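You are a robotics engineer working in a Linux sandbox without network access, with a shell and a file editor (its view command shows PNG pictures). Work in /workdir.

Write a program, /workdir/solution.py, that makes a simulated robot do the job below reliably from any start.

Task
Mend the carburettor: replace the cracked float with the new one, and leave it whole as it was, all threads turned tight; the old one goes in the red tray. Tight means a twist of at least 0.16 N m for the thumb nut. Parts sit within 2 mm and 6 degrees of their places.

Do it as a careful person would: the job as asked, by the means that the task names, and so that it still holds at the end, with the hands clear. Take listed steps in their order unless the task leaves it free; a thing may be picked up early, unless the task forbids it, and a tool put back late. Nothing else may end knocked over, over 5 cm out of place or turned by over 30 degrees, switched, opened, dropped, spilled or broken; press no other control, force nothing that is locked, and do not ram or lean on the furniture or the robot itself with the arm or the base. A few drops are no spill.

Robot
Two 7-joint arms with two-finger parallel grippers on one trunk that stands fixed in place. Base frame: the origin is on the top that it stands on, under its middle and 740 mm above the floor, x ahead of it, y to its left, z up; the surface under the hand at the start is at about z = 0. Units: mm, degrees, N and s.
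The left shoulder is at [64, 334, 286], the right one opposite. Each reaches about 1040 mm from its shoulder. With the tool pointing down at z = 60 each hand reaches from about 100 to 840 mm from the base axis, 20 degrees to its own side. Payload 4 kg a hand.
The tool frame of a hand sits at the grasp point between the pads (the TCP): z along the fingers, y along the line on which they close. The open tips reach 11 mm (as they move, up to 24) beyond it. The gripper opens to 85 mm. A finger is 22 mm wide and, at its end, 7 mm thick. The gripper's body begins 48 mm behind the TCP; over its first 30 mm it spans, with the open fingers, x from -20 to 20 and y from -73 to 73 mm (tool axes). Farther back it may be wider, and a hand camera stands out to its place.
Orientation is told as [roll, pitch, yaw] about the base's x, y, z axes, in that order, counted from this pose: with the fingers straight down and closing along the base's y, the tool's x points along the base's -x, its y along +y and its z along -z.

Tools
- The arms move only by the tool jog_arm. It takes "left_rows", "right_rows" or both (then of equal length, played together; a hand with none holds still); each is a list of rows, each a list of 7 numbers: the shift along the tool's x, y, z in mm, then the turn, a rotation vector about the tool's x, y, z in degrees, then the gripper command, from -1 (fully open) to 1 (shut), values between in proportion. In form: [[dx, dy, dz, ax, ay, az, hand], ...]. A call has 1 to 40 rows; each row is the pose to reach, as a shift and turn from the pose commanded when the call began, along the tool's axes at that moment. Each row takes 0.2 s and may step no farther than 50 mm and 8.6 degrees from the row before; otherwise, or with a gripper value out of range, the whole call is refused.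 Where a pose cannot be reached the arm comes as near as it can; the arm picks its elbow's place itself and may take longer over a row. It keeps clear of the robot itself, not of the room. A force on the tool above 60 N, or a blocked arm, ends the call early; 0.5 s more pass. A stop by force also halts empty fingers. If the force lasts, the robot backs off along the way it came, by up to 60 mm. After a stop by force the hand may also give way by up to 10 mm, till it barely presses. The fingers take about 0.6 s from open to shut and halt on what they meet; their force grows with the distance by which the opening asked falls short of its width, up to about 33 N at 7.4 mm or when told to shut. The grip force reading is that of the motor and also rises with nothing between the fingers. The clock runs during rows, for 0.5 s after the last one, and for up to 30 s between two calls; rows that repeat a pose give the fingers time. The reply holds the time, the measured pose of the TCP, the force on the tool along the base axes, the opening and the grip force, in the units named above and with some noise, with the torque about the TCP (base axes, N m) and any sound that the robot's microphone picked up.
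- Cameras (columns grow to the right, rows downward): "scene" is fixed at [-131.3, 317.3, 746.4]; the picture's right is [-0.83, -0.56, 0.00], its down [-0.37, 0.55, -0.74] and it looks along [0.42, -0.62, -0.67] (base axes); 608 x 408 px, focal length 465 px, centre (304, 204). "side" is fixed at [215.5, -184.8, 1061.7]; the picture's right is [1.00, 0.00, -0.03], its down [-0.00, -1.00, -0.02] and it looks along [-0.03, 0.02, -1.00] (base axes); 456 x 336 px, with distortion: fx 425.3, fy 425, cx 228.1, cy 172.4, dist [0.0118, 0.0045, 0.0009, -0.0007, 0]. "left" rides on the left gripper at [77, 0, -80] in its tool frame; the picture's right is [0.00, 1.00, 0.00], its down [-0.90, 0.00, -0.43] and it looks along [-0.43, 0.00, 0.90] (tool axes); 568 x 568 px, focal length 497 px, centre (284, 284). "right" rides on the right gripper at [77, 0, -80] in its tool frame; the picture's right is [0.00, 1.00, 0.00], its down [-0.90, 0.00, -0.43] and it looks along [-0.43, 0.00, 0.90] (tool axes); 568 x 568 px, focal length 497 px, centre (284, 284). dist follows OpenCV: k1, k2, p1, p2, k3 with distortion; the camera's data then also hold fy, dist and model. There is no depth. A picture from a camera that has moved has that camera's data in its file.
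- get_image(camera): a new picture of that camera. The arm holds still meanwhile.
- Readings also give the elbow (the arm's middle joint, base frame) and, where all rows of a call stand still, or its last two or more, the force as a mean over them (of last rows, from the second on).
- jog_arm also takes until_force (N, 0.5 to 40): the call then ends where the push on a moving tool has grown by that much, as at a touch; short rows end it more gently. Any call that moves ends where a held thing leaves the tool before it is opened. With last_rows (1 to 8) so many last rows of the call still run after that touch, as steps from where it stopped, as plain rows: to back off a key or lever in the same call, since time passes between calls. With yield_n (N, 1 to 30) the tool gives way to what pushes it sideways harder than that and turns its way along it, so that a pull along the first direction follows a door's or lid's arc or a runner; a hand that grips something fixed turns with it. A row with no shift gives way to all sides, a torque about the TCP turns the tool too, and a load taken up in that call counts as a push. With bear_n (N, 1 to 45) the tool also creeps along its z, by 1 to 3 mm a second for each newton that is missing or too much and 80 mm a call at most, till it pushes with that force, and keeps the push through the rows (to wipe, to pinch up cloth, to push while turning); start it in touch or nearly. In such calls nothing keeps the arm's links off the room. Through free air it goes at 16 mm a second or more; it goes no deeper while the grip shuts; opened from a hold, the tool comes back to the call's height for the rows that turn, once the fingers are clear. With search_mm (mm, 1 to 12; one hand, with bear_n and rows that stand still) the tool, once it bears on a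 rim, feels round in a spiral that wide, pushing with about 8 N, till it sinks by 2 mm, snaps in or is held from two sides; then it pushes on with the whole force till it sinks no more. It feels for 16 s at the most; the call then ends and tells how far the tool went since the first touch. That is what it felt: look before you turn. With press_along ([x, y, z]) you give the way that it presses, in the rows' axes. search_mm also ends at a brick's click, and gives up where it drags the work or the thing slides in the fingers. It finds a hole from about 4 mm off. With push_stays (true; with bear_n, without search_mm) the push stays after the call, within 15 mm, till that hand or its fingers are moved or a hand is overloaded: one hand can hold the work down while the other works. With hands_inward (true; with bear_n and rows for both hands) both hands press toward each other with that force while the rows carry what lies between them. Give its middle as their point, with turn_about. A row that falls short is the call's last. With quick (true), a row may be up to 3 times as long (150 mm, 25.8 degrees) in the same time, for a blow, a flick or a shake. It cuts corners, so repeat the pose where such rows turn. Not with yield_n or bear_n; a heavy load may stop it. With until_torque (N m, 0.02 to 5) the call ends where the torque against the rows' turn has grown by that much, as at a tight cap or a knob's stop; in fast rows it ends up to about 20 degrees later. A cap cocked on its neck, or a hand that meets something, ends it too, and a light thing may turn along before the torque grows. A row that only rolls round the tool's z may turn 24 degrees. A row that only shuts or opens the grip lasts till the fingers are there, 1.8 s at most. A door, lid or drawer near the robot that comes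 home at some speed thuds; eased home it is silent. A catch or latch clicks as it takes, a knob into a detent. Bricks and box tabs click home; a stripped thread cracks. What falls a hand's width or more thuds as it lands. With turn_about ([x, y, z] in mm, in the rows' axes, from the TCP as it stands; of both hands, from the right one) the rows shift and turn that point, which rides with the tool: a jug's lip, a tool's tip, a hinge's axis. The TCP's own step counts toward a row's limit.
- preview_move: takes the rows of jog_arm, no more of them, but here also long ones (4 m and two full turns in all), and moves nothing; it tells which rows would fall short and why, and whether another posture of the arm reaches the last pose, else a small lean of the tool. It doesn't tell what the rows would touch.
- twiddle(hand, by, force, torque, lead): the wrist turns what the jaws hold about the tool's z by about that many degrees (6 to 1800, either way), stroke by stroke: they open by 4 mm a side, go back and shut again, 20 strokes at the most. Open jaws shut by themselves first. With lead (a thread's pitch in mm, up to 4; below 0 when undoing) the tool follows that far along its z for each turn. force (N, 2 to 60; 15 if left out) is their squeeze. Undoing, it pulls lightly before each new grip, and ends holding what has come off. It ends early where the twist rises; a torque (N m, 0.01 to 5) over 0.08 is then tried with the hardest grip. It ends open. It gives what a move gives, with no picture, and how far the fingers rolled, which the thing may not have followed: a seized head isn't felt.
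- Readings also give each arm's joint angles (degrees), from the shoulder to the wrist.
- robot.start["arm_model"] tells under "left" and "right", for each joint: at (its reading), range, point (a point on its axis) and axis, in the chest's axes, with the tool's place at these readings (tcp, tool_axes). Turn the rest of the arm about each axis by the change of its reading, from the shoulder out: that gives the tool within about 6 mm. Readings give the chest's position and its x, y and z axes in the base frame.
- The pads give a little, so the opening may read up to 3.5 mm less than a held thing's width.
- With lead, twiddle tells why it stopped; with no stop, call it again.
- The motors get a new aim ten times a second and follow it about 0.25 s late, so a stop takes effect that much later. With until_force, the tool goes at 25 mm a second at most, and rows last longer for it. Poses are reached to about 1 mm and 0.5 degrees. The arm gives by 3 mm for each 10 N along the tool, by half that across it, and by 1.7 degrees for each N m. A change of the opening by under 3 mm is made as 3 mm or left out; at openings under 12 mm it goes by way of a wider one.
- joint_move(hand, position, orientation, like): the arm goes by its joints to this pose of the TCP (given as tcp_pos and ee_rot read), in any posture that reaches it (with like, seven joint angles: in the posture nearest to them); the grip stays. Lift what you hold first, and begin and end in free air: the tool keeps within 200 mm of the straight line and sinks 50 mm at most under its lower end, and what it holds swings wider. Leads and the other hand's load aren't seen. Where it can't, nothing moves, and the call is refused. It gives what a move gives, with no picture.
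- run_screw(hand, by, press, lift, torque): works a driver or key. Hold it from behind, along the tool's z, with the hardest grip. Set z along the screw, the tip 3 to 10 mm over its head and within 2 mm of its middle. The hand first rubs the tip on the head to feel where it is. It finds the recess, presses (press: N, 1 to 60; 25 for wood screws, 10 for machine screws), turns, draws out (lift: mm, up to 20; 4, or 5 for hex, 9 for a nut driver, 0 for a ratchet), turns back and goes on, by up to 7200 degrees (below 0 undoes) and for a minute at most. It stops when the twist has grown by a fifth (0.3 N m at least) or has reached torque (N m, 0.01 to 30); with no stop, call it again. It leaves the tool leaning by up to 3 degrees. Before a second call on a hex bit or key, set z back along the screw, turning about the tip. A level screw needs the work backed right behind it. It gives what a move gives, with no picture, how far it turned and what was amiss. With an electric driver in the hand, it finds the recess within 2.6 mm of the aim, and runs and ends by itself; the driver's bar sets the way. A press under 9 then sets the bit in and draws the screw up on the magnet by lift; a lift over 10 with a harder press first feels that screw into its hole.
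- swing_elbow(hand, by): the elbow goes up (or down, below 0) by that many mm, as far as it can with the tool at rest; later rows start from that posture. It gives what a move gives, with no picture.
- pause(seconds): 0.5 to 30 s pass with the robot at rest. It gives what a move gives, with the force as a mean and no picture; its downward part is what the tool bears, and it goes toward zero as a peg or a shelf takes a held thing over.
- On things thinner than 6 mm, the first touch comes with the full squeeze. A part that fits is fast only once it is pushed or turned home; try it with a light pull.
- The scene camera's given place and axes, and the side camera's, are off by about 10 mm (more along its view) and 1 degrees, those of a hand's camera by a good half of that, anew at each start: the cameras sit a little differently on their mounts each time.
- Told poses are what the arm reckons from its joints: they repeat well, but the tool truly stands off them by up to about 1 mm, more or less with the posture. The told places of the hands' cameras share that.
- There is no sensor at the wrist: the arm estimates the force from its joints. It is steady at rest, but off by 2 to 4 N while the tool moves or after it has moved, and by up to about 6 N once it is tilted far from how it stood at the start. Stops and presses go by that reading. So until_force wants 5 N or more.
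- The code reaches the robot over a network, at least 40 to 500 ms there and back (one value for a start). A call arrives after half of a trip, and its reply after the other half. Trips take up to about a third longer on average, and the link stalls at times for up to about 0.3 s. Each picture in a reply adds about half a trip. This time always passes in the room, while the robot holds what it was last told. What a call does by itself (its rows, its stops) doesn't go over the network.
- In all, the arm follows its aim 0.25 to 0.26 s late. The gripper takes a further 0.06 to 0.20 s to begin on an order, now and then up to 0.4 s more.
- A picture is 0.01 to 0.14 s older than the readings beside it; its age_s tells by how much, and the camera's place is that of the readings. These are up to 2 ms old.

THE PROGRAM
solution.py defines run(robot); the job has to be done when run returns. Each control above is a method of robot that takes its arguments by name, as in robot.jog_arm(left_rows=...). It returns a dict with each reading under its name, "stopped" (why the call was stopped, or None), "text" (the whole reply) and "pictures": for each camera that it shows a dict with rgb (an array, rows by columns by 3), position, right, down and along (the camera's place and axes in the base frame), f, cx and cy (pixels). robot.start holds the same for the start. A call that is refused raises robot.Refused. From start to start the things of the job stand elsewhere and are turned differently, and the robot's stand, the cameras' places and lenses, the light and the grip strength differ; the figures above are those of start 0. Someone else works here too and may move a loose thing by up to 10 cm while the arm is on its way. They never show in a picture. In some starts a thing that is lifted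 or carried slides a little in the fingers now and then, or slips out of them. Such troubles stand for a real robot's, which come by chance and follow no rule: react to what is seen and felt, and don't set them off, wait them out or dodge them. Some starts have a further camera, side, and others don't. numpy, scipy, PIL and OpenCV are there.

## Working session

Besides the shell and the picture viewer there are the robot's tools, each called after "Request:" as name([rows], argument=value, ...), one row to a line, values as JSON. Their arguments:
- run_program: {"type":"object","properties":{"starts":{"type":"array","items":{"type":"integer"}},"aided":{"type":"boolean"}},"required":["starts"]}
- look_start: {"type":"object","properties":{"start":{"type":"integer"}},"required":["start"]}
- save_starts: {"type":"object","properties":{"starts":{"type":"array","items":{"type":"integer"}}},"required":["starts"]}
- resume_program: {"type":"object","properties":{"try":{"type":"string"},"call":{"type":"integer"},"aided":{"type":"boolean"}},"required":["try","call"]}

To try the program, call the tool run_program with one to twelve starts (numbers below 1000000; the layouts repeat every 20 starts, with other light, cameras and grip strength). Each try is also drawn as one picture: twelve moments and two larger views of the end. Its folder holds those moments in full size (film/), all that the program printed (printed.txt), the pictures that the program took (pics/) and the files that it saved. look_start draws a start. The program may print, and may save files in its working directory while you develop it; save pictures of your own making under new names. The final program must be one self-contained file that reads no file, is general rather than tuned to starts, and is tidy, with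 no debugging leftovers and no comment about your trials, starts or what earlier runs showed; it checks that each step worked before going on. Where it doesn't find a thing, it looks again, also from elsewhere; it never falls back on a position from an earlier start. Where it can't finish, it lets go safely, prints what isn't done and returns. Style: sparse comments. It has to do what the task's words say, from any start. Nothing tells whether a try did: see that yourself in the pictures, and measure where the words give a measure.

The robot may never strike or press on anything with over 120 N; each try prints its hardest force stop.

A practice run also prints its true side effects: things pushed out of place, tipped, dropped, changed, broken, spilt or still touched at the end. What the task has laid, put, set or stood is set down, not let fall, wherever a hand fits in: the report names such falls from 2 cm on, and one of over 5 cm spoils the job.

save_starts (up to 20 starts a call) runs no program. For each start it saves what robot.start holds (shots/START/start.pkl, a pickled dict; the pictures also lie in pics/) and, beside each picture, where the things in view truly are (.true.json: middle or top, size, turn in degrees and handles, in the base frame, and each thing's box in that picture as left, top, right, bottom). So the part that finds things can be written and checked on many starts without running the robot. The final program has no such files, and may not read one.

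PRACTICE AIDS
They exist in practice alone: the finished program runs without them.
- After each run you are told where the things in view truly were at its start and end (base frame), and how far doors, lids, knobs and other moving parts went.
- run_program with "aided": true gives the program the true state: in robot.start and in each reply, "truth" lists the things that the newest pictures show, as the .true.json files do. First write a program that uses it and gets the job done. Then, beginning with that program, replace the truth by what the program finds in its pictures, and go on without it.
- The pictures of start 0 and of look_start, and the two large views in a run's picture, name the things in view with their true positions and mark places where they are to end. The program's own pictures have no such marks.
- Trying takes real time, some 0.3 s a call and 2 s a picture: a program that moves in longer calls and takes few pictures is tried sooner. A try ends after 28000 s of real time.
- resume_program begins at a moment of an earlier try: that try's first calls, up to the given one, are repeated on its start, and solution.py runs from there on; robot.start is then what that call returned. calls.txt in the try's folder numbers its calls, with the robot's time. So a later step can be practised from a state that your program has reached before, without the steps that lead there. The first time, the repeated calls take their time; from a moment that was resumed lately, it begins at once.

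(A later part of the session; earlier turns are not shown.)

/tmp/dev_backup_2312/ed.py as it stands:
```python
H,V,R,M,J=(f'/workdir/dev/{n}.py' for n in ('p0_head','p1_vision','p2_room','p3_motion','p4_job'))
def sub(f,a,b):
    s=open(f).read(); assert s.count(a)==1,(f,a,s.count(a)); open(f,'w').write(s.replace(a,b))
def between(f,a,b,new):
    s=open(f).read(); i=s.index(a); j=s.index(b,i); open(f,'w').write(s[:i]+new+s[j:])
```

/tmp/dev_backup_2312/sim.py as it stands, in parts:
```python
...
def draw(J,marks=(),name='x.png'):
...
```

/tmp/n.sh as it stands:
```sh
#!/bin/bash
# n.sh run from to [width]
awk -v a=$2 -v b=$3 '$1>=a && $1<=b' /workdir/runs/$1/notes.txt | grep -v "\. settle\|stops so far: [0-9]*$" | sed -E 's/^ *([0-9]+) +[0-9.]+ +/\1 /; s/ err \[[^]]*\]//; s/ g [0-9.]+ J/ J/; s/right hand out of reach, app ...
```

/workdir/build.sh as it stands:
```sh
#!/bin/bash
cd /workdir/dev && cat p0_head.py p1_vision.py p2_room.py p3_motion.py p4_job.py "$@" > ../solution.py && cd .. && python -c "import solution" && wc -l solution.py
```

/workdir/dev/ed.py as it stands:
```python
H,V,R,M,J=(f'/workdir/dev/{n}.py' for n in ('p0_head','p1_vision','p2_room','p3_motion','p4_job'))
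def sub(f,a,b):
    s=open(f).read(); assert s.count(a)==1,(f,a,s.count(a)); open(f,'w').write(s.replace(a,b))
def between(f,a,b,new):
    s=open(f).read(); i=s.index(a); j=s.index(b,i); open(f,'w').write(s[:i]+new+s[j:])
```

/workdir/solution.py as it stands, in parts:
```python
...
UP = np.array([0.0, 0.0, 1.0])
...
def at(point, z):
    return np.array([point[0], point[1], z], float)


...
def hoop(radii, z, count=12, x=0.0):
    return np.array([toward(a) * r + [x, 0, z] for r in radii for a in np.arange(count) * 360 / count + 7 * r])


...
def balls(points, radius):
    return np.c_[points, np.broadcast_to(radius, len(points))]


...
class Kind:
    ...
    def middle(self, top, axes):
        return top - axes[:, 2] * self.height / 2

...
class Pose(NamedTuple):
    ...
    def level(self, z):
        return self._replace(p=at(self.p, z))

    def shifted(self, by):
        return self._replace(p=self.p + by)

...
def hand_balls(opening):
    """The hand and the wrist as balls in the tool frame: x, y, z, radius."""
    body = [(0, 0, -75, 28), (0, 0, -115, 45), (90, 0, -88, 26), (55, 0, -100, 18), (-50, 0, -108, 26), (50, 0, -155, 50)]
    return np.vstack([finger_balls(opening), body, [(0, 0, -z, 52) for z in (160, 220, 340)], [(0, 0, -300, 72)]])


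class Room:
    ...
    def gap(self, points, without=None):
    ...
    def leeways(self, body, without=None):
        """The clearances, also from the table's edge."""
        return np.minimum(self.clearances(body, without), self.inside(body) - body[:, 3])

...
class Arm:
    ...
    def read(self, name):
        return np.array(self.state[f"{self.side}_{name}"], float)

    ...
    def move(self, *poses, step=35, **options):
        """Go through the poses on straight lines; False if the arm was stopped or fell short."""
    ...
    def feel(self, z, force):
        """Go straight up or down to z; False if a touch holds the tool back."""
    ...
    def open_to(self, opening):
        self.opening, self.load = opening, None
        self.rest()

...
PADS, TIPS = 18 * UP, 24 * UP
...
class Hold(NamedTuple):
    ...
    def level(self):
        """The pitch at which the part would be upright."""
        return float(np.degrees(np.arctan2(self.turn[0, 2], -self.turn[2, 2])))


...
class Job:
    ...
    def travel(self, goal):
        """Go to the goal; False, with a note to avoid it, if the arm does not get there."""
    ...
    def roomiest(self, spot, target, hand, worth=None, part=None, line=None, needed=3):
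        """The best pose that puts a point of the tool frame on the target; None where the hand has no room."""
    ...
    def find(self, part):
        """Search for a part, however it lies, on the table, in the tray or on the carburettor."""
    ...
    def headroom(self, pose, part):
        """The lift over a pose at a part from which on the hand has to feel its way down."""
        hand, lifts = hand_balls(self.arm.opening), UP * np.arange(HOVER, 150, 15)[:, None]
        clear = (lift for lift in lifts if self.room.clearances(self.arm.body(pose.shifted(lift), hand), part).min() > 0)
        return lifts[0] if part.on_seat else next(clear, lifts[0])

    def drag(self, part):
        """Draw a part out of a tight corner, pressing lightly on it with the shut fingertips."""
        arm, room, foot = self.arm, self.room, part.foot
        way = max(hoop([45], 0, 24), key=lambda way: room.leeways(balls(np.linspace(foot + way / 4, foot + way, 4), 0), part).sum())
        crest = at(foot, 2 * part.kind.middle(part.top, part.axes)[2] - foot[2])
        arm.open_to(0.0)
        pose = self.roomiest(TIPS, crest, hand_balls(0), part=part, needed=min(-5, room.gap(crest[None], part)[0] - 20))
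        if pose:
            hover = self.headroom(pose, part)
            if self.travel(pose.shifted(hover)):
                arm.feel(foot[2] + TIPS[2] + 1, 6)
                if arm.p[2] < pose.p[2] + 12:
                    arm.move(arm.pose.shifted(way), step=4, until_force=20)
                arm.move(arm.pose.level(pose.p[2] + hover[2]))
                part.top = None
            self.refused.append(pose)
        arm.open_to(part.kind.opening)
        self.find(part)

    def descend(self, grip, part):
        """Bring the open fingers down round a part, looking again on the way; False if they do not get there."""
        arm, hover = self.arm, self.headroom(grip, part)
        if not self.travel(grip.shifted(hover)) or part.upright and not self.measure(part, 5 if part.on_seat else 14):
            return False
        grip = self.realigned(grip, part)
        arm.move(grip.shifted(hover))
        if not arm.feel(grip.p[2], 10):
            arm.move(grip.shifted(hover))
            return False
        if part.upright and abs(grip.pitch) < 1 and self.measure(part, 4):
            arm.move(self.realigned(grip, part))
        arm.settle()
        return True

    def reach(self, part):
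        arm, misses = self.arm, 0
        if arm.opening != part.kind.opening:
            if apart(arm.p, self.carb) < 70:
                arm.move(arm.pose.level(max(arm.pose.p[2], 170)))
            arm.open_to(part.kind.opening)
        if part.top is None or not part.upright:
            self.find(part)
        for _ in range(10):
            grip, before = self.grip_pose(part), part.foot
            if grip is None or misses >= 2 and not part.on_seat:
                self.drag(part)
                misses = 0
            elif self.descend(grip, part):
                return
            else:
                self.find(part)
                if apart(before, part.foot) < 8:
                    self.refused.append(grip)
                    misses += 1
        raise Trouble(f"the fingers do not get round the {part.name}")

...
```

```bash
cd /workdir && /tmp/n.sh 027_start79 0 200 170 | grep -v "travel.*True" | grep -E "drag|feel|< find|!"
```

```text
9 < find baffle ring -> None top [575.7 -41.3 13.5] tilt 91 line -91.90709812673168 true [576.0, -37.0, 14.0] yaw -3.0 tilt 90
9 > drag baffle ring
15 . feel 25.0 6 -> False at [584.6 -54.5 32.2] tw 92 w 0.0 F [-0.9 -0.8 0.2] J [-10 80 -44 55 -5 73 113]
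25 < find baffle ring -> None top [570.1 -53.5 9. ] tilt 0 line None true [570.0, -54.0, 5.0] yaw 24.0 tilt 0
25 < drag baffle ring -> None 
25 > drag baffle ring
30 . feel 25.0 6 -> False at [571.4 -62.5 35.1] tw 76 w 0.0 F [-1.6 -0.6 0.5] J [-5 61 -43 80 23 48 69]
39 < find baffle ring -> None top [570.5 -54.6 9. ] tilt 0 line None true [571.0, -55.0, 5.0] yaw 24.0 tilt 0
39 < drag baffle ring -> None 
39 > drag cover
43 . feel 27.0 6 -> False at [424.2 -122.5 63.8] tw 0 w 0.0 F [-1.2 -2.6 0.3] J [8 40 -32 110 31 40 -29]
52 < find cover -> None top [425. -122.4 36. ] tilt 0 line 29.702592089596497 true [425.0, -121.0, 20.0] yaw 29.0 tilt 0
52 < drag cover -> None 
52 > drag first nut
55 . feel 25.0 6 -> True at [528.7 -106. 24.6] tw 0 w 0.0 F [-0.3 -1.4 -0.9] J [8 52 -30 90 33 47 -25]
64 < find first nut -> None top [462.7 -154.3 14. ] tilt 0 line None true [462.0, -155.0, 7.0] yaw 29.0 tilt 0
64 < drag first nut -> None 
64 > drag cracked float
68 . feel 29.0 6 -> False at [705.1 -49.9 45.7] tw 0 w 0.0 F [-1.2 -1. -1.1] J [17 73 -31 31 30 80 -9]
80 < find cracked float -> None top [675.4 -38.6 22.3] tilt 0 line None true [675.0, -40.0, 13.0] yaw 79.0 tilt 0
80 < drag cracked float -> None 
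```

```bash
cd /workdir && cat > /tmp/e6.py <<'EOF'
exec(open('/workdir/dev/ed.py').read())
between(J,'    def drag(self, part):','    def descend(self','''    def dislodge(self, part, from_above):
        """Get a part out of a tight corner with the shut fingertips: push it from beside, or press on it and draw."""
        arm, room, foot, behind = self.arm, self.room, part.foot, part.kind.extent + 14

        def room_along(way, first):
            return room.leeways(balls(np.linspace(foot + way * first, foot + way * 45, 12), 0), part)

        ways = hoop([1], 0, 24)
        free = [way for way in ways if not from_above and room_along(way, -behind).min() > min(10, room_along(way, 0)[0] - 3)]
        way = max(free or ways, key=lambda way: room_along(way, 10).sum())
        start = foot - way * behind if free else at(foot, 2 * part.kind.middle(part.top, part.axes)[2] - foot[2])
        arm.open_to(0.0)
        pose = self.roomiest(TIPS, start, hand_balls(0), part=part, needed=min(-5, room.gap(start[None], part)[0] - 20))
        if pose:
            hover = self.headroom(pose, part) + UP * part.kind.radius
            if self.travel(pose.shifted(hover)):
                arm.feel(pose.p[2] + (7 if free else -start[2] + foot[2]), 6)
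                if arm.p[2] < pose.p[2] + 12:
                    arm.move(arm.pose.shifted(at(foot + way * 40 - start, 0)), step=4, until_force=15)
                arm.move(arm.pose.level(pose.p[2] + hover[2]))
                part.top = None
            self.refused.append(pose)
        arm.open_to(part.kind.opening)
        self.find(part)

''')
sub(J,'arm, misses = self.arm, 0\n','arm, misses, from_above = self.arm, 0, itertools.cycle((False, True))\n')
sub(J,'self.drag(part)','self.dislodge(part, next(from_above))')
s=open('/workdir/dev/spy.py').read().replace("'drag'","'dislodge'"); open('/workdir/dev/spy.py','w').write(s)
EOF
python /tmp/e6.py; python dev/prep.py 024_start79 408 "baffle ring"; cat >> solution.py <<'EOF'
def _steps(job):
    yield 'f', partial(job.find, job.ring)
    for p in (job.ring, job.ring, job.cover, job.nuts[0], job.old): yield 'd', partial(job.dislodge, p, False)
Job.steps = _steps
EOF
```

```text
1546 solution.py
resume at 407 {'first nut': ([530.0, -105.0, 7.0], 0), 'second nut': ([426.0, 44.0, 7.0], 0), 'new float': ([550.0, 20.0, 93.0], 0), 'cover': ([425.0, -121.0, 20.0], 0), 'baffle ring': ([576.0, -37.0, 14.0], 90), 'cracked float': ([705.0, -49.0, 13.0], 0)}
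407 742.5 s jog_arm
```

Request:
resume_program(try="runs/024_start79", call=407, aided=true)

```text
start 79: the program ran to its end; ended at 933 s after 76 calls; force stops 0; side effects: none; picture: runs/028_start79/film.png
truly, at the start (base frame, mm): new float middle [378.0, -20.0, 9.0], turned 159.0 degrees; float chamber cover middle [550.0, 20.0, 104.0], turned 0.0 degrees; thumb nut middle [512.0, 20.0, 127.0], turned 0.0 degrees; thumb nut middle [588.0, 20.0, 127.0], turned 0.0 degrees; red tray top [702.0, -48.0, 4.0], turned -2.0 degrees; leaflet middle [452.0, 224.0, 133.0], turned -14.0 degrees; red tray middle [702.0, -48.0, 14.0], turned -2.0 degrees
truly, at the end (base frame, mm): new float middle [550.0, 20.0, 93.0], turned 105.0 degrees; baffle ring middle [533.0, -37.0, 14.0], turned 173.0 degrees; float chamber cover middle [344.0, -126.0, 20.0], turned 29.0 degrees; thumb nut middle [462.0, -155.0, 7.0], turned 29.0 degrees; thumb nut middle [426.0, 44.0, 7.0], turned 57.0 degrees; cracked float middle [633.0, -47.0, 13.0], turned 92.0 degrees; red tray top [672.0, -70.0, 4.0], turned -20.0 degrees; red tray middle [672.0, -70.0, 14.0], turned -20.0 degrees; leaflet middle [452.0, 224.0, 133.0], turned -14.0 degrees
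9 760.3 < find baffle ring -> None top [575.6 -41.4 13.5] tilt 90 line -92.94245659578134 true [576.0, -37.0, 14.0] yaw -3.0 tilt 90
23 800.3 < find baffle ring -> None top [532.4 -41.2 13.5] tilt 90 line -95.82731268830625 true [533.0, -37.0, 14.0] yaw 173.0 tilt 90
23 800.3 < dislodge baffle ring False -> None
36 832.7 < find baffle ring -> None top [533.4 -32.3 13.5] tilt 89 line 84.35457187096755 true [533.0, -37.0, 14.0] yaw 173.0 tilt 90
36 832.7 < dislodge baffle ring False -> None
48 859.0 < find cover -> None top [ 345. -126.5 36. ] tilt 0 line 29.61392333753351 true [344.0, -126.0, 20.0] yaw 29.0 tilt 0
48 859.0 < dislodge cover False -> None
60 891.5 < find first nut -> None top [ 462.5 -154.4 14. ] tilt 0 line None true [462.0, -155.0, 7.0] yaw 29.0 tilt 0
60 891.5 < dislodge first nut False -> None
The float is replaced and both nuts are tight.
calls 76 t 933.3 cpu 9
```

```bash
cd /workdir && /tmp/n.sh 028_start79 0 200 150 | grep -v "travel.*True" | grep -E "> disl|feel|< find|!"
```

```text
9 < find baffle ring -> None top [575.6 -41.4 13.5] tilt 90 line -92.94245659578134 true [576.0, -37.0, 14.0] yaw -3.0 tilt 90
9 > dislodge baffle ring False
13 . feel 31.1 6 -> True at [593.9 -26.7 32.7] tw 92 w 0.0 F [-1.7 -1.4 2.5] J [-4 77 -41 52 -3 72 109]
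23 < find baffle ring -> None top [532.4 -41.2 13.5] tilt 90 line -95.82731268830625 true [533.0, -37.0, 14.0] yaw 173.0 tilt 90
23 > dislodge baffle ring False
27 . feel 30.9 6 -> False at [558.2 -44.4 86.3] tw 61 w 0.0 F [-0.8 -1.3 -0.7] J [-23 66 -57 92 10 32 77]
36 < find baffle ring -> None top [533.4 -32.3 13.5] tilt 89 line 84.35457187096755 true [533.0, -37.0, 14.0] yaw 173.0 tilt 90
36 > dislodge cover False
39 . feel 33.0 6 -> True at [483.2 -115.1 33. ] tw -15 w 0.0 F [-0.2 -0.3 -0.9] J [12 46 -24 100 27 40 -38]
48 < find cover -> None top [345. -126.5 36. ] tilt 0 line 29.61392333753351 true [344.0, -126.0, 20.0] yaw 29.0 tilt 0
48 > dislodge first nut False
51 . feel 31.0 6 -> True at [532.7 -80.9 30.8] tw -90 w 0.0 F [-0.3 -1.7 -0.7] J [21 50 -12 87 13 46 -100]
60 < find first nut -> None top [462.5 -154.4 14. ] tilt 0 line None true [462.0, -155.0, 7.0] yaw 29.0 tilt 0
60 > dislodge cracked float False
63 . feel 36.3 6 -> True at [736.3 -55.7 35.7] tw -15 w 0.0 F [-1. -1.3 -1.9] J [16 68 -22 44 27 62 -27]
75 < find cracked float -> None top [632.8 -46.4 22.3] tilt 0 line None true [633.0, -47.0, 13.0] yaw 92.0 tilt 0
```

```bash
cd /workdir && cat > /tmp/e7.py <<'EOF'
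exec(open('/workdir/dev/ed.py').read())
between(J,'    def dislodge(self, part, from_above):','    def descend(self','''    def dislodge(self, part, from_above):
        """Get a part out of a tight corner with the shut fingertips: press on it and draw, or push it from beside."""
        arm, room, kind, foot = self.arm, self.room, part.kind, part.foot

        def room_along(stroke):
            return room.leeways(balls(np.linspace(foot, foot + stroke, 9), 0), part)

        ways, here, behind = hoop([1], 0, 24), room_along(0).min(), kind.extent + 14
        free = [way for way in ways if not from_above and room_along(-way * behind).min() > min(10, here - 3)
                and room_along(way * 35).min() > min(kind.radius, here) - 3]
        way = max(free or ways, key=lambda way: room_along(way * 35).sum())
        if free:
            start, depth, stroke = foot - way * behind, -7, way * (40 + kind.extent - kind.radius)
        else:
            depth = 2 * (kind.middle(part.top, part.axes) - foot)[2]
            start, stroke = foot + UP * depth, way * 35
        arm.open_to(0.0)
        pose = self.roomiest(TIPS, start, hand_balls(0), part=part, needed=min(-5, room.gap(start[None], part)[0] - 20))
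        if pose:
            hover = self.headroom(pose, part) + UP * kind.radius
            if self.travel(pose.shifted(hover)):
                arm.feel(pose.p[2] - depth, 6)
                if arm.p[2] < pose.p[2] + 12:
                    arm.move(arm.pose.shifted(stroke), step=4, until_force=15)
                arm.move(arm.pose.level(pose.p[2] + hover[2]))
                part.top = None
            self.refused.append(pose)
        arm.open_to(kind.opening)
        self.find(part)

''')
sub(J,'itertools.cycle((False, True))','itertools.cycle((True, False))')
EOF
python /tmp/e7.py; python dev/prep.py 024_start73 381 "cracked float"
```

```text
1551 solution.py
resume at 381 {'first nut': ([365.0, -75.0, 7.0], 0), 'second nut': ([486.0, 136.0, 7.0], 0), 'new float': ([601.0, 18.0, 9.0], 0), 'cover': ([366.0, 150.0, 20.0], 0), 'baffle ring': ([546.0, 107.0, 5.0], 180), 'cracked float': ([450.0, 20.0, 93.0], 0)}
381 737.7 s jog_arm
```

Request:
resume_program(try="runs/024_start73", call=381, aided=true)

```text
start 73: the program ran to its end; ended at 1087 s after 173 calls; force stops 0; side effects: none; picture: runs/029_start73/film.png
truly, at the start (base frame, mm): new float middle [601.0, 18.0, 9.0], turned 151.0 degrees; float chamber cover middle [450.0, 20.0, 104.0], turned 0.0 degrees; thumb nut middle [412.0, 20.0, 127.0], turned 0.0 degrees; thumb nut middle [488.0, 20.0, 127.0], turned 0.0 degrees; red tray top [738.0, -78.0, 4.0], turned 16.0 degrees; leaflet middle [395.0, 333.0, 133.0], turned -4.0 degrees
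truly, at the end (base frame, mm): 
10 756.6 < find cracked float -> None top [ 711.2 -114.9 22.3] tilt 0 line None true [711.0, -116.0, 13.0] yaw 116.0 tilt 0
21 778.2 < find cracked float -> None top [ 708.8 -118. 22.3] tilt 0 line None true [709.0, -119.0, 13.0] yaw 115.0 tilt 0
33 808.6 < find cracked float -> None top [ 707.2 -120. 22.3] tilt 0 line None true [707.0, -121.0, 13.0] yaw 115.0 tilt 0
46 842.1 < find cracked float -> None top [ 709.3 -115.2 22.2] tilt 0 line None true [709.0, -116.0, 13.0] yaw 115.0 tilt 0
46 842.1 < dislodge cracked float True -> None
56 858.6 < find cracked float -> None top [ 709.3 -115. 22.2] tilt 0 line None true [709.0, -116.0, 13.0] yaw 115.0 tilt 0
68 887.2 < find cracked float -> None top [ 709.4 -115. 22.2] tilt 0 line None true [710.0, -116.0, 13.0] yaw 115.0 tilt 0
81 919.8 < find cracked float -> None top [ 710.6 -113.8 22.1] tilt 0 line None true [711.0, -115.0, 13.0] yaw 115.0 tilt 0
81 919.8 < dislodge cracked float False -> None
The float is replaced and both nuts are tight.
calls 173 t 1086.8 cpu 13
```

```bash
cd /workdir && /tmp/n.sh 029_start73 0 200 150 | grep -v "travel.*True"; python dev/prep.py 024_start82 566 "new float"
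```

```text
0 > bring cracked float f
0 > take cracked float
1 > find cracked float
7 . recognise [705.7 -119.7 0. ] F[711.2 -115.1 22.4] t0 s0.69
10 . recognise [705.7 -119.7 0. ] F[711.2 -114.9 22.3] t0 s0.82
10 < find cracked float -> None top [711.2 -114.9 22.3] tilt 0 line None true [711.0, -116.0, 13.0] yaw 116.0 tilt 0
13 . measure cracked float 14 -> True top [710.6 -114.9 22.3] yaw 98.5 s1.00 true [711.0, -116.0, 13.0] yaw 116.0 tilt 0
17 . feel 33.0 10 -> False at [700.7 -109.7 38.7] tw -46 w 58.0 F [1.6 2. 2.4] J [15 62 -33 79 82 56 -112]
18 > find cracked float
21 . recognise [710.6 -114.9 4.3] F[708.8 -118. 22.3] t0 s0.80
21 < find cracked float -> None top [708.8 -118. 22.3] tilt 0 line None true [709.0, -119.0, 13.0] yaw 115.0 tilt 0
25 . measure cracked float 14 -> True top [707.7 -117.6 22.3] yaw 0.0 s0.94 true [709.0, -119.0, 13.0] yaw 115.0 tilt 0
28 . feel 33.0 10 -> False at [699.1 -111.7 40.2] tw 134 w 58.0 F [1. 0.3 1.3] J [4 69 -56 76 91 70 74]
29 > find cracked float
33 . recognise [707.7 -117.6 4.3] F[707.2 -120. 22.3] t0 s0.83
33 < find cracked float -> None top [707.2 -120. 22.3] tilt 0 line None true [707.0, -121.0, 13.0] yaw 115.0 tilt 0
33 > dislodge cracked float True
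37 . feel 28.3 6 -> False at [706.8 -119. 45.8] tw -15 w 0.0 F [1.1 1. 1. ] J [4 74 -53 42 51 80 -34]
40 > find cracked float
46 . recognise [710.4 -112.3 0. ] F[709.3 -115.2 22.2] t0 s0.89
46 < find cracked float -> None top [709.3 -115.2 22.2] tilt 0 line None true [709.0, -116.0, 13.0] yaw 115.0 tilt 0
46 < dislodge cracked float True -> None 
49 . measure cracked float 14 -> True top [709.3 -115. 22.2] yaw 0.0 s0.91 true [709.0, -116.0, 13.0] yaw 115.0 tilt 0
52 . feel 31.0 10 -> False at [710.1 -115. 47.8] tw -45 w 58.3 F [-0.2 0. 1.3] J [7 77 -51 30 45 87 -56]
53 > find cracked float
56 . recognise [709.3 -115. 4.2] F[709.3 -115. 22.2] t0 s0.93
56 < find cracked float -> None top [709.3 -115. 22.2] tilt 0 line None true [709.0, -116.0, 13.0] yaw 115.0 tilt 0
60 . measure cracked float 14 -> True top [709.1 -115. 22.2] yaw -0.0 s0.97 true [709.0, -116.0, 13.0] yaw 115.0 tilt 0
63 . feel 31.0 10 -> False at [710.4 -114.9 47.8] tw 135 w 58.3 F [-1. -0.8 1.6] J [6 80 -67 30 61 90 121]
64 > find cracked float
68 . recognise [709.1 -115. 4.2] F[709.4 -115. 22.2] t0 s0.96
68 < find cracked float -> None top [709.4 -115. 22.2] tilt 0 line None true [710.0, -116.0, 13.0] yaw 115.0 tilt 0
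68 > dislodge cracked float False
72 . feel 28.2 6 -> False at [709. -114. 45.7] tw 15 w 0.0 F [1. 0.4 0.8] J [5 75 -54 40 52 81 -3]
75 > find cracked float
81 . recognise [711.8 -112.7 0. ] F[710.6 -113.8 22.1] t0 s0.87
81 < find cracked float -> None top [710.6 -113.8 22.1] tilt 0 line None true [711.0, -115.0, 13.0] yaw 115.0 tilt 0
81 < dislodge cracked float False -> None 
84 . measure cracked float 14 -> True top [710.3 -113.9 22.1] yaw -0.0 s1.00 true [711.0, -115.0, 13.0] yaw 115.0 tilt 0
87 . feel 32.8 10 -> False at [701.2 -116.4 49.2] tw -0 w 58.7 F [0.2 0.4 2.6] J [-4 58 -41 90 81 30 -63]
88 > find cracked float
91 . recognise [710.3 -113.8 4.1] F[710.7 -113.8 22.1] t0 s0.94
91 < find cracked float -> None top [710.7 -113.8 22.1] tilt 0 line None true [711.0, -115.0, 13.0] yaw 115.0 tilt 0
94 . measure cracked float 14 -> True top [710.7 -113.7 22.1] yaw -0.0 s0.82 true [711.0, -115.0, 13.0] yaw 115.0 tilt 0
99 . feel 30.9 10 -> False at [719.9 -115.7 41.3] tw 45 w 60.1 F [0.3 -0.8 3.5] J [10 78 -52 30 55 87 28]
100 > find cracked float
105 . recognise [710.7 -113.7 4.1] F[713.2 -115.2 22.1] t0 s0.95
105 < find cracked float -> None top [713.2 -115.2 22.1] tilt 0 line None true [713.0, -116.0, 13.0] yaw 114.0 tilt 0
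105 > dislodge cracked float True
109 . feel 28.1 6 -> False at [716.8 -116.1 46. ] tw -75 w 0.0 F [0.9 0.8 0.7] J [7 71 -40 42 40 75 -91]
112 > find cracked float
125 . recognise [712.6 -113.2 0. ] F[714.4 -110.3 22.2] t0 s0.89
125 < find cracked float -> None top [714.4 -110.3 22.2] tilt 0 line None true [715.0, -111.0, 13.0] yaw 114.0 tilt 0
125 < dislodge cracked float True -> None 
129 . measure cracked float 14 -> True top [714.6 -110.4 22.2] yaw 0.0 s0.96 true [715.0, -111.0, 13.0] yaw 114.0 tilt 0
131 . feel 31.6 10 -> True at [719.2 -114.2 31. ] tw 105 w 58.0 F [0.6 0.7 2.7] J [2 80 -63 34 54 83 92]
133 . shut kind -> True at [716.5 -112.8 31.8] tw 105 w 43.6 F [0.2 -0.1 -0.3] J [2 80 -63 35 53 82 91]
133 < take cracked float -> True 
133 > lay_in_tray cracked float
133 > lay_aside cracked float
138 . feel 21.6 6 -> False at [318.7 -13.3 28. ] tw -90 w 43.6 F [0.6 0.9 0.8] J [45 42 -20 113 44 38 -139]
140 . set_down cracked float P[317.6 -13. 27.6] h-40 l10 p10 0.0 -> True 
142 . measure cracked float 14 -> True top [321.5 -14.5 18. ] yaw -163.7 s0.94 true [322.0, -15.0, 9.0] yaw -48.0 tilt 0
142 < lay_aside cracked float -> True 
142 < lay_in_tray cracked float -> False 
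142 > take cracked float
146 . measure cracked float 14 -> True top [321.6 -14.9 18. ] yaw -163.7 s0.89 true [322.0, -15.0, 9.0] yaw -48.0 tilt 0
148 . feel 26.0 10 -> True at [322.1 -15.1 26.5] tw 105 w 58.7 F [0.4 0.3 0.3] J [11 64 -69 113 73 63 40]
150 . measure cracked float 4 -> True top [321.4 -14.9 18. ] yaw -163.7 s0.89 true [322.0, -15.0, 9.0] yaw -48.0 tilt 0
153 . shut kind -> True at [321.4 -14.9 25.7] tw 105 w 43.6 F [0.4 0.1 0.6] J [11 64 -69 113 73 63 40]
153 < take cracked float -> True 
153 > lay_in_tray cracked float
158 . see_tray view [738. -78. 0.] -> True M[736.1 -85.4 0. ] y15 s1.28 true [([733.0, -84.0, 14.0], 15.0)]
161 . see_tray view [736.1 -85.4 0. ] -> True M[733.9 -84.3 0. ] y20 s1.24 true [([733.0, -84.0, 14.0], 15.0)]
165 . feel 26.6 6 -> False at [738.2 -89.9 31.5] tw 75 w 43.6 F [1.7 0. 0.1] J [3 80 -65 34 57 78 62]
167 . set_down cracked float P[736.3 -88.5 31.4] h95 l10 p10 4.0 -> True 
170 . see_tray view [733.9 -84.3 0. ] -> True M[734.3 -82.9 0. ] y17 s1.55 true [([733.0, -84.0, 14.0], 15.0)]
172 . measure cracked float 16 -> True top [738.5 -85.6 22. ] yaw 135.7 s0.96 true [739.0, -86.0, 13.0] yaw -109.0 tilt 0
172 . in_tray cracked float -> True 
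172 < lay_in_tray cracked float -> True 
172 < bring cracked float f -> None 
172 > withdraw 
173 < withdraw -> None 
1551 solution.py
resume at 566 {'first nut': ([259.0, 14.0, 7.0], 0), 'second nut': ([412.0, -16.0, 7.0], 0), 'new float': ([320.0, -100.0, 93.0], 0), 'cover': ([169.0, -61.0, 20.0], 0), 'baffle ring': ([320.0, 30.0, 5.0], 0), 'cracked float': ([297.0, -281.0, 13.0], 180)}
566 898.3 s jog_arm
```

```bash
cd /workdir && ls && ls dev && wc -l dev/p*.py && cat build.sh && cat dev/p0_head.py
```

```text
build.sh
dev
dump.py
m.py
pics
runs
shots
solution.py
start0
base.py
base2.py
cam.py
ctx.pkl
data.py
dbg.py
drill.py
e1.py
e2.py
e3.py
e4.py
e5.py
e6.py
e7.py
e8.py
e9.py
ed.py
inject.py
layouts.py
lib.py
old
p0_head.py
p1_vision.py
p2_room.py
p3_motion.py
p4_job.py
prep.py
resume.py
sim.py
spy.py
t_cal.py
t_cand.py
t_coarse.py
t_col.py
t_col2.py
t_dim.py
t_first.py
t_hand.py
t_leaf.py
t_leaf2.py
t_rec.py
t_rec2.py
t_rims.py
x_ctx.pkl
x_drop.py
x_kin.py
   71 dev/p0_head.py
  358 dev/p1_vision.py
  126 dev/p2_room.py
  176 dev/p3_motion.py
  700 dev/p4_job.py
   16 dev/prep.py
 1447 total
#!/bin/bash
cd /workdir/dev && cat p0_head.py p1_vision.py p2_room.py p3_motion.py p4_job.py "$@" > ../solution.py && cd .. && python -c "import solution" && wc -l solution.py
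"""Replace the carburettor's cracked float, using one arm and its hand camera."""
import itertools
from contextlib import suppress
from dataclasses import dataclass, replace
from functools import cached_property, partial
from typing import NamedTuple

import cv2
import numpy as np
from scipy.optimize import least_squares
from scipy.spatial import ConvexHull
from scipy.spatial.distance import cdist
from scipy.spatial.transform import Rotation

UP = np.array([0.0, 0.0, 1.0])


class Trouble(Exception):
    """A step that cannot be finished."""


class Slipped(Exception):
    """The held part has left the fingers."""


def spin(vector):
    return Rotation.from_rotvec(vector, degrees=True).as_matrix()


def turn_of(matrix):
    return Rotation.from_matrix(matrix).as_rotvec(degrees=True)


def toward(angle):
    return np.array([np.cos(np.radians(angle)), np.sin(np.radians(angle)), 0.0])


def bearing(vector):
    return float(np.degrees(np.arctan2(vector[1], vector[0])))


def wrap(angle, period=360.0):
    return (angle + period / 2) % period - period / 2


def at(point, z):
    return np.array([point[0], point[1], z], float)


def apart(a, b):
    return float(np.hypot(a[0] - b[0], a[1] - b[1]))


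def hoop(radii, z, count=12, x=0.0):
    return np.array([toward(a) * r + [x, 0, z] for r in radii for a in np.arange(count) * 360 / count + 7 * r])


def border(half_x, half_y, z, count=7):
    line = np.linspace(-1, 1, count)
    return np.array([[u * half_x, v * half_y, z] for u in line for v in line if 1 in (abs(u), abs(v))])


def balls(points, radius):
    return np.c_[points, np.broadcast_to(radius, len(points))]


def lattice(reach, step, *ways):
    """Shifts on a grid along the given ways, x and y if none are given."""
    ways = np.array(ways or np.eye(3)[:2])
    line = np.arange(-round(reach / step), round(reach / step) + 1) * step
    return np.array(list(itertools.product(line, repeat=len(ways)))) @ ways
```

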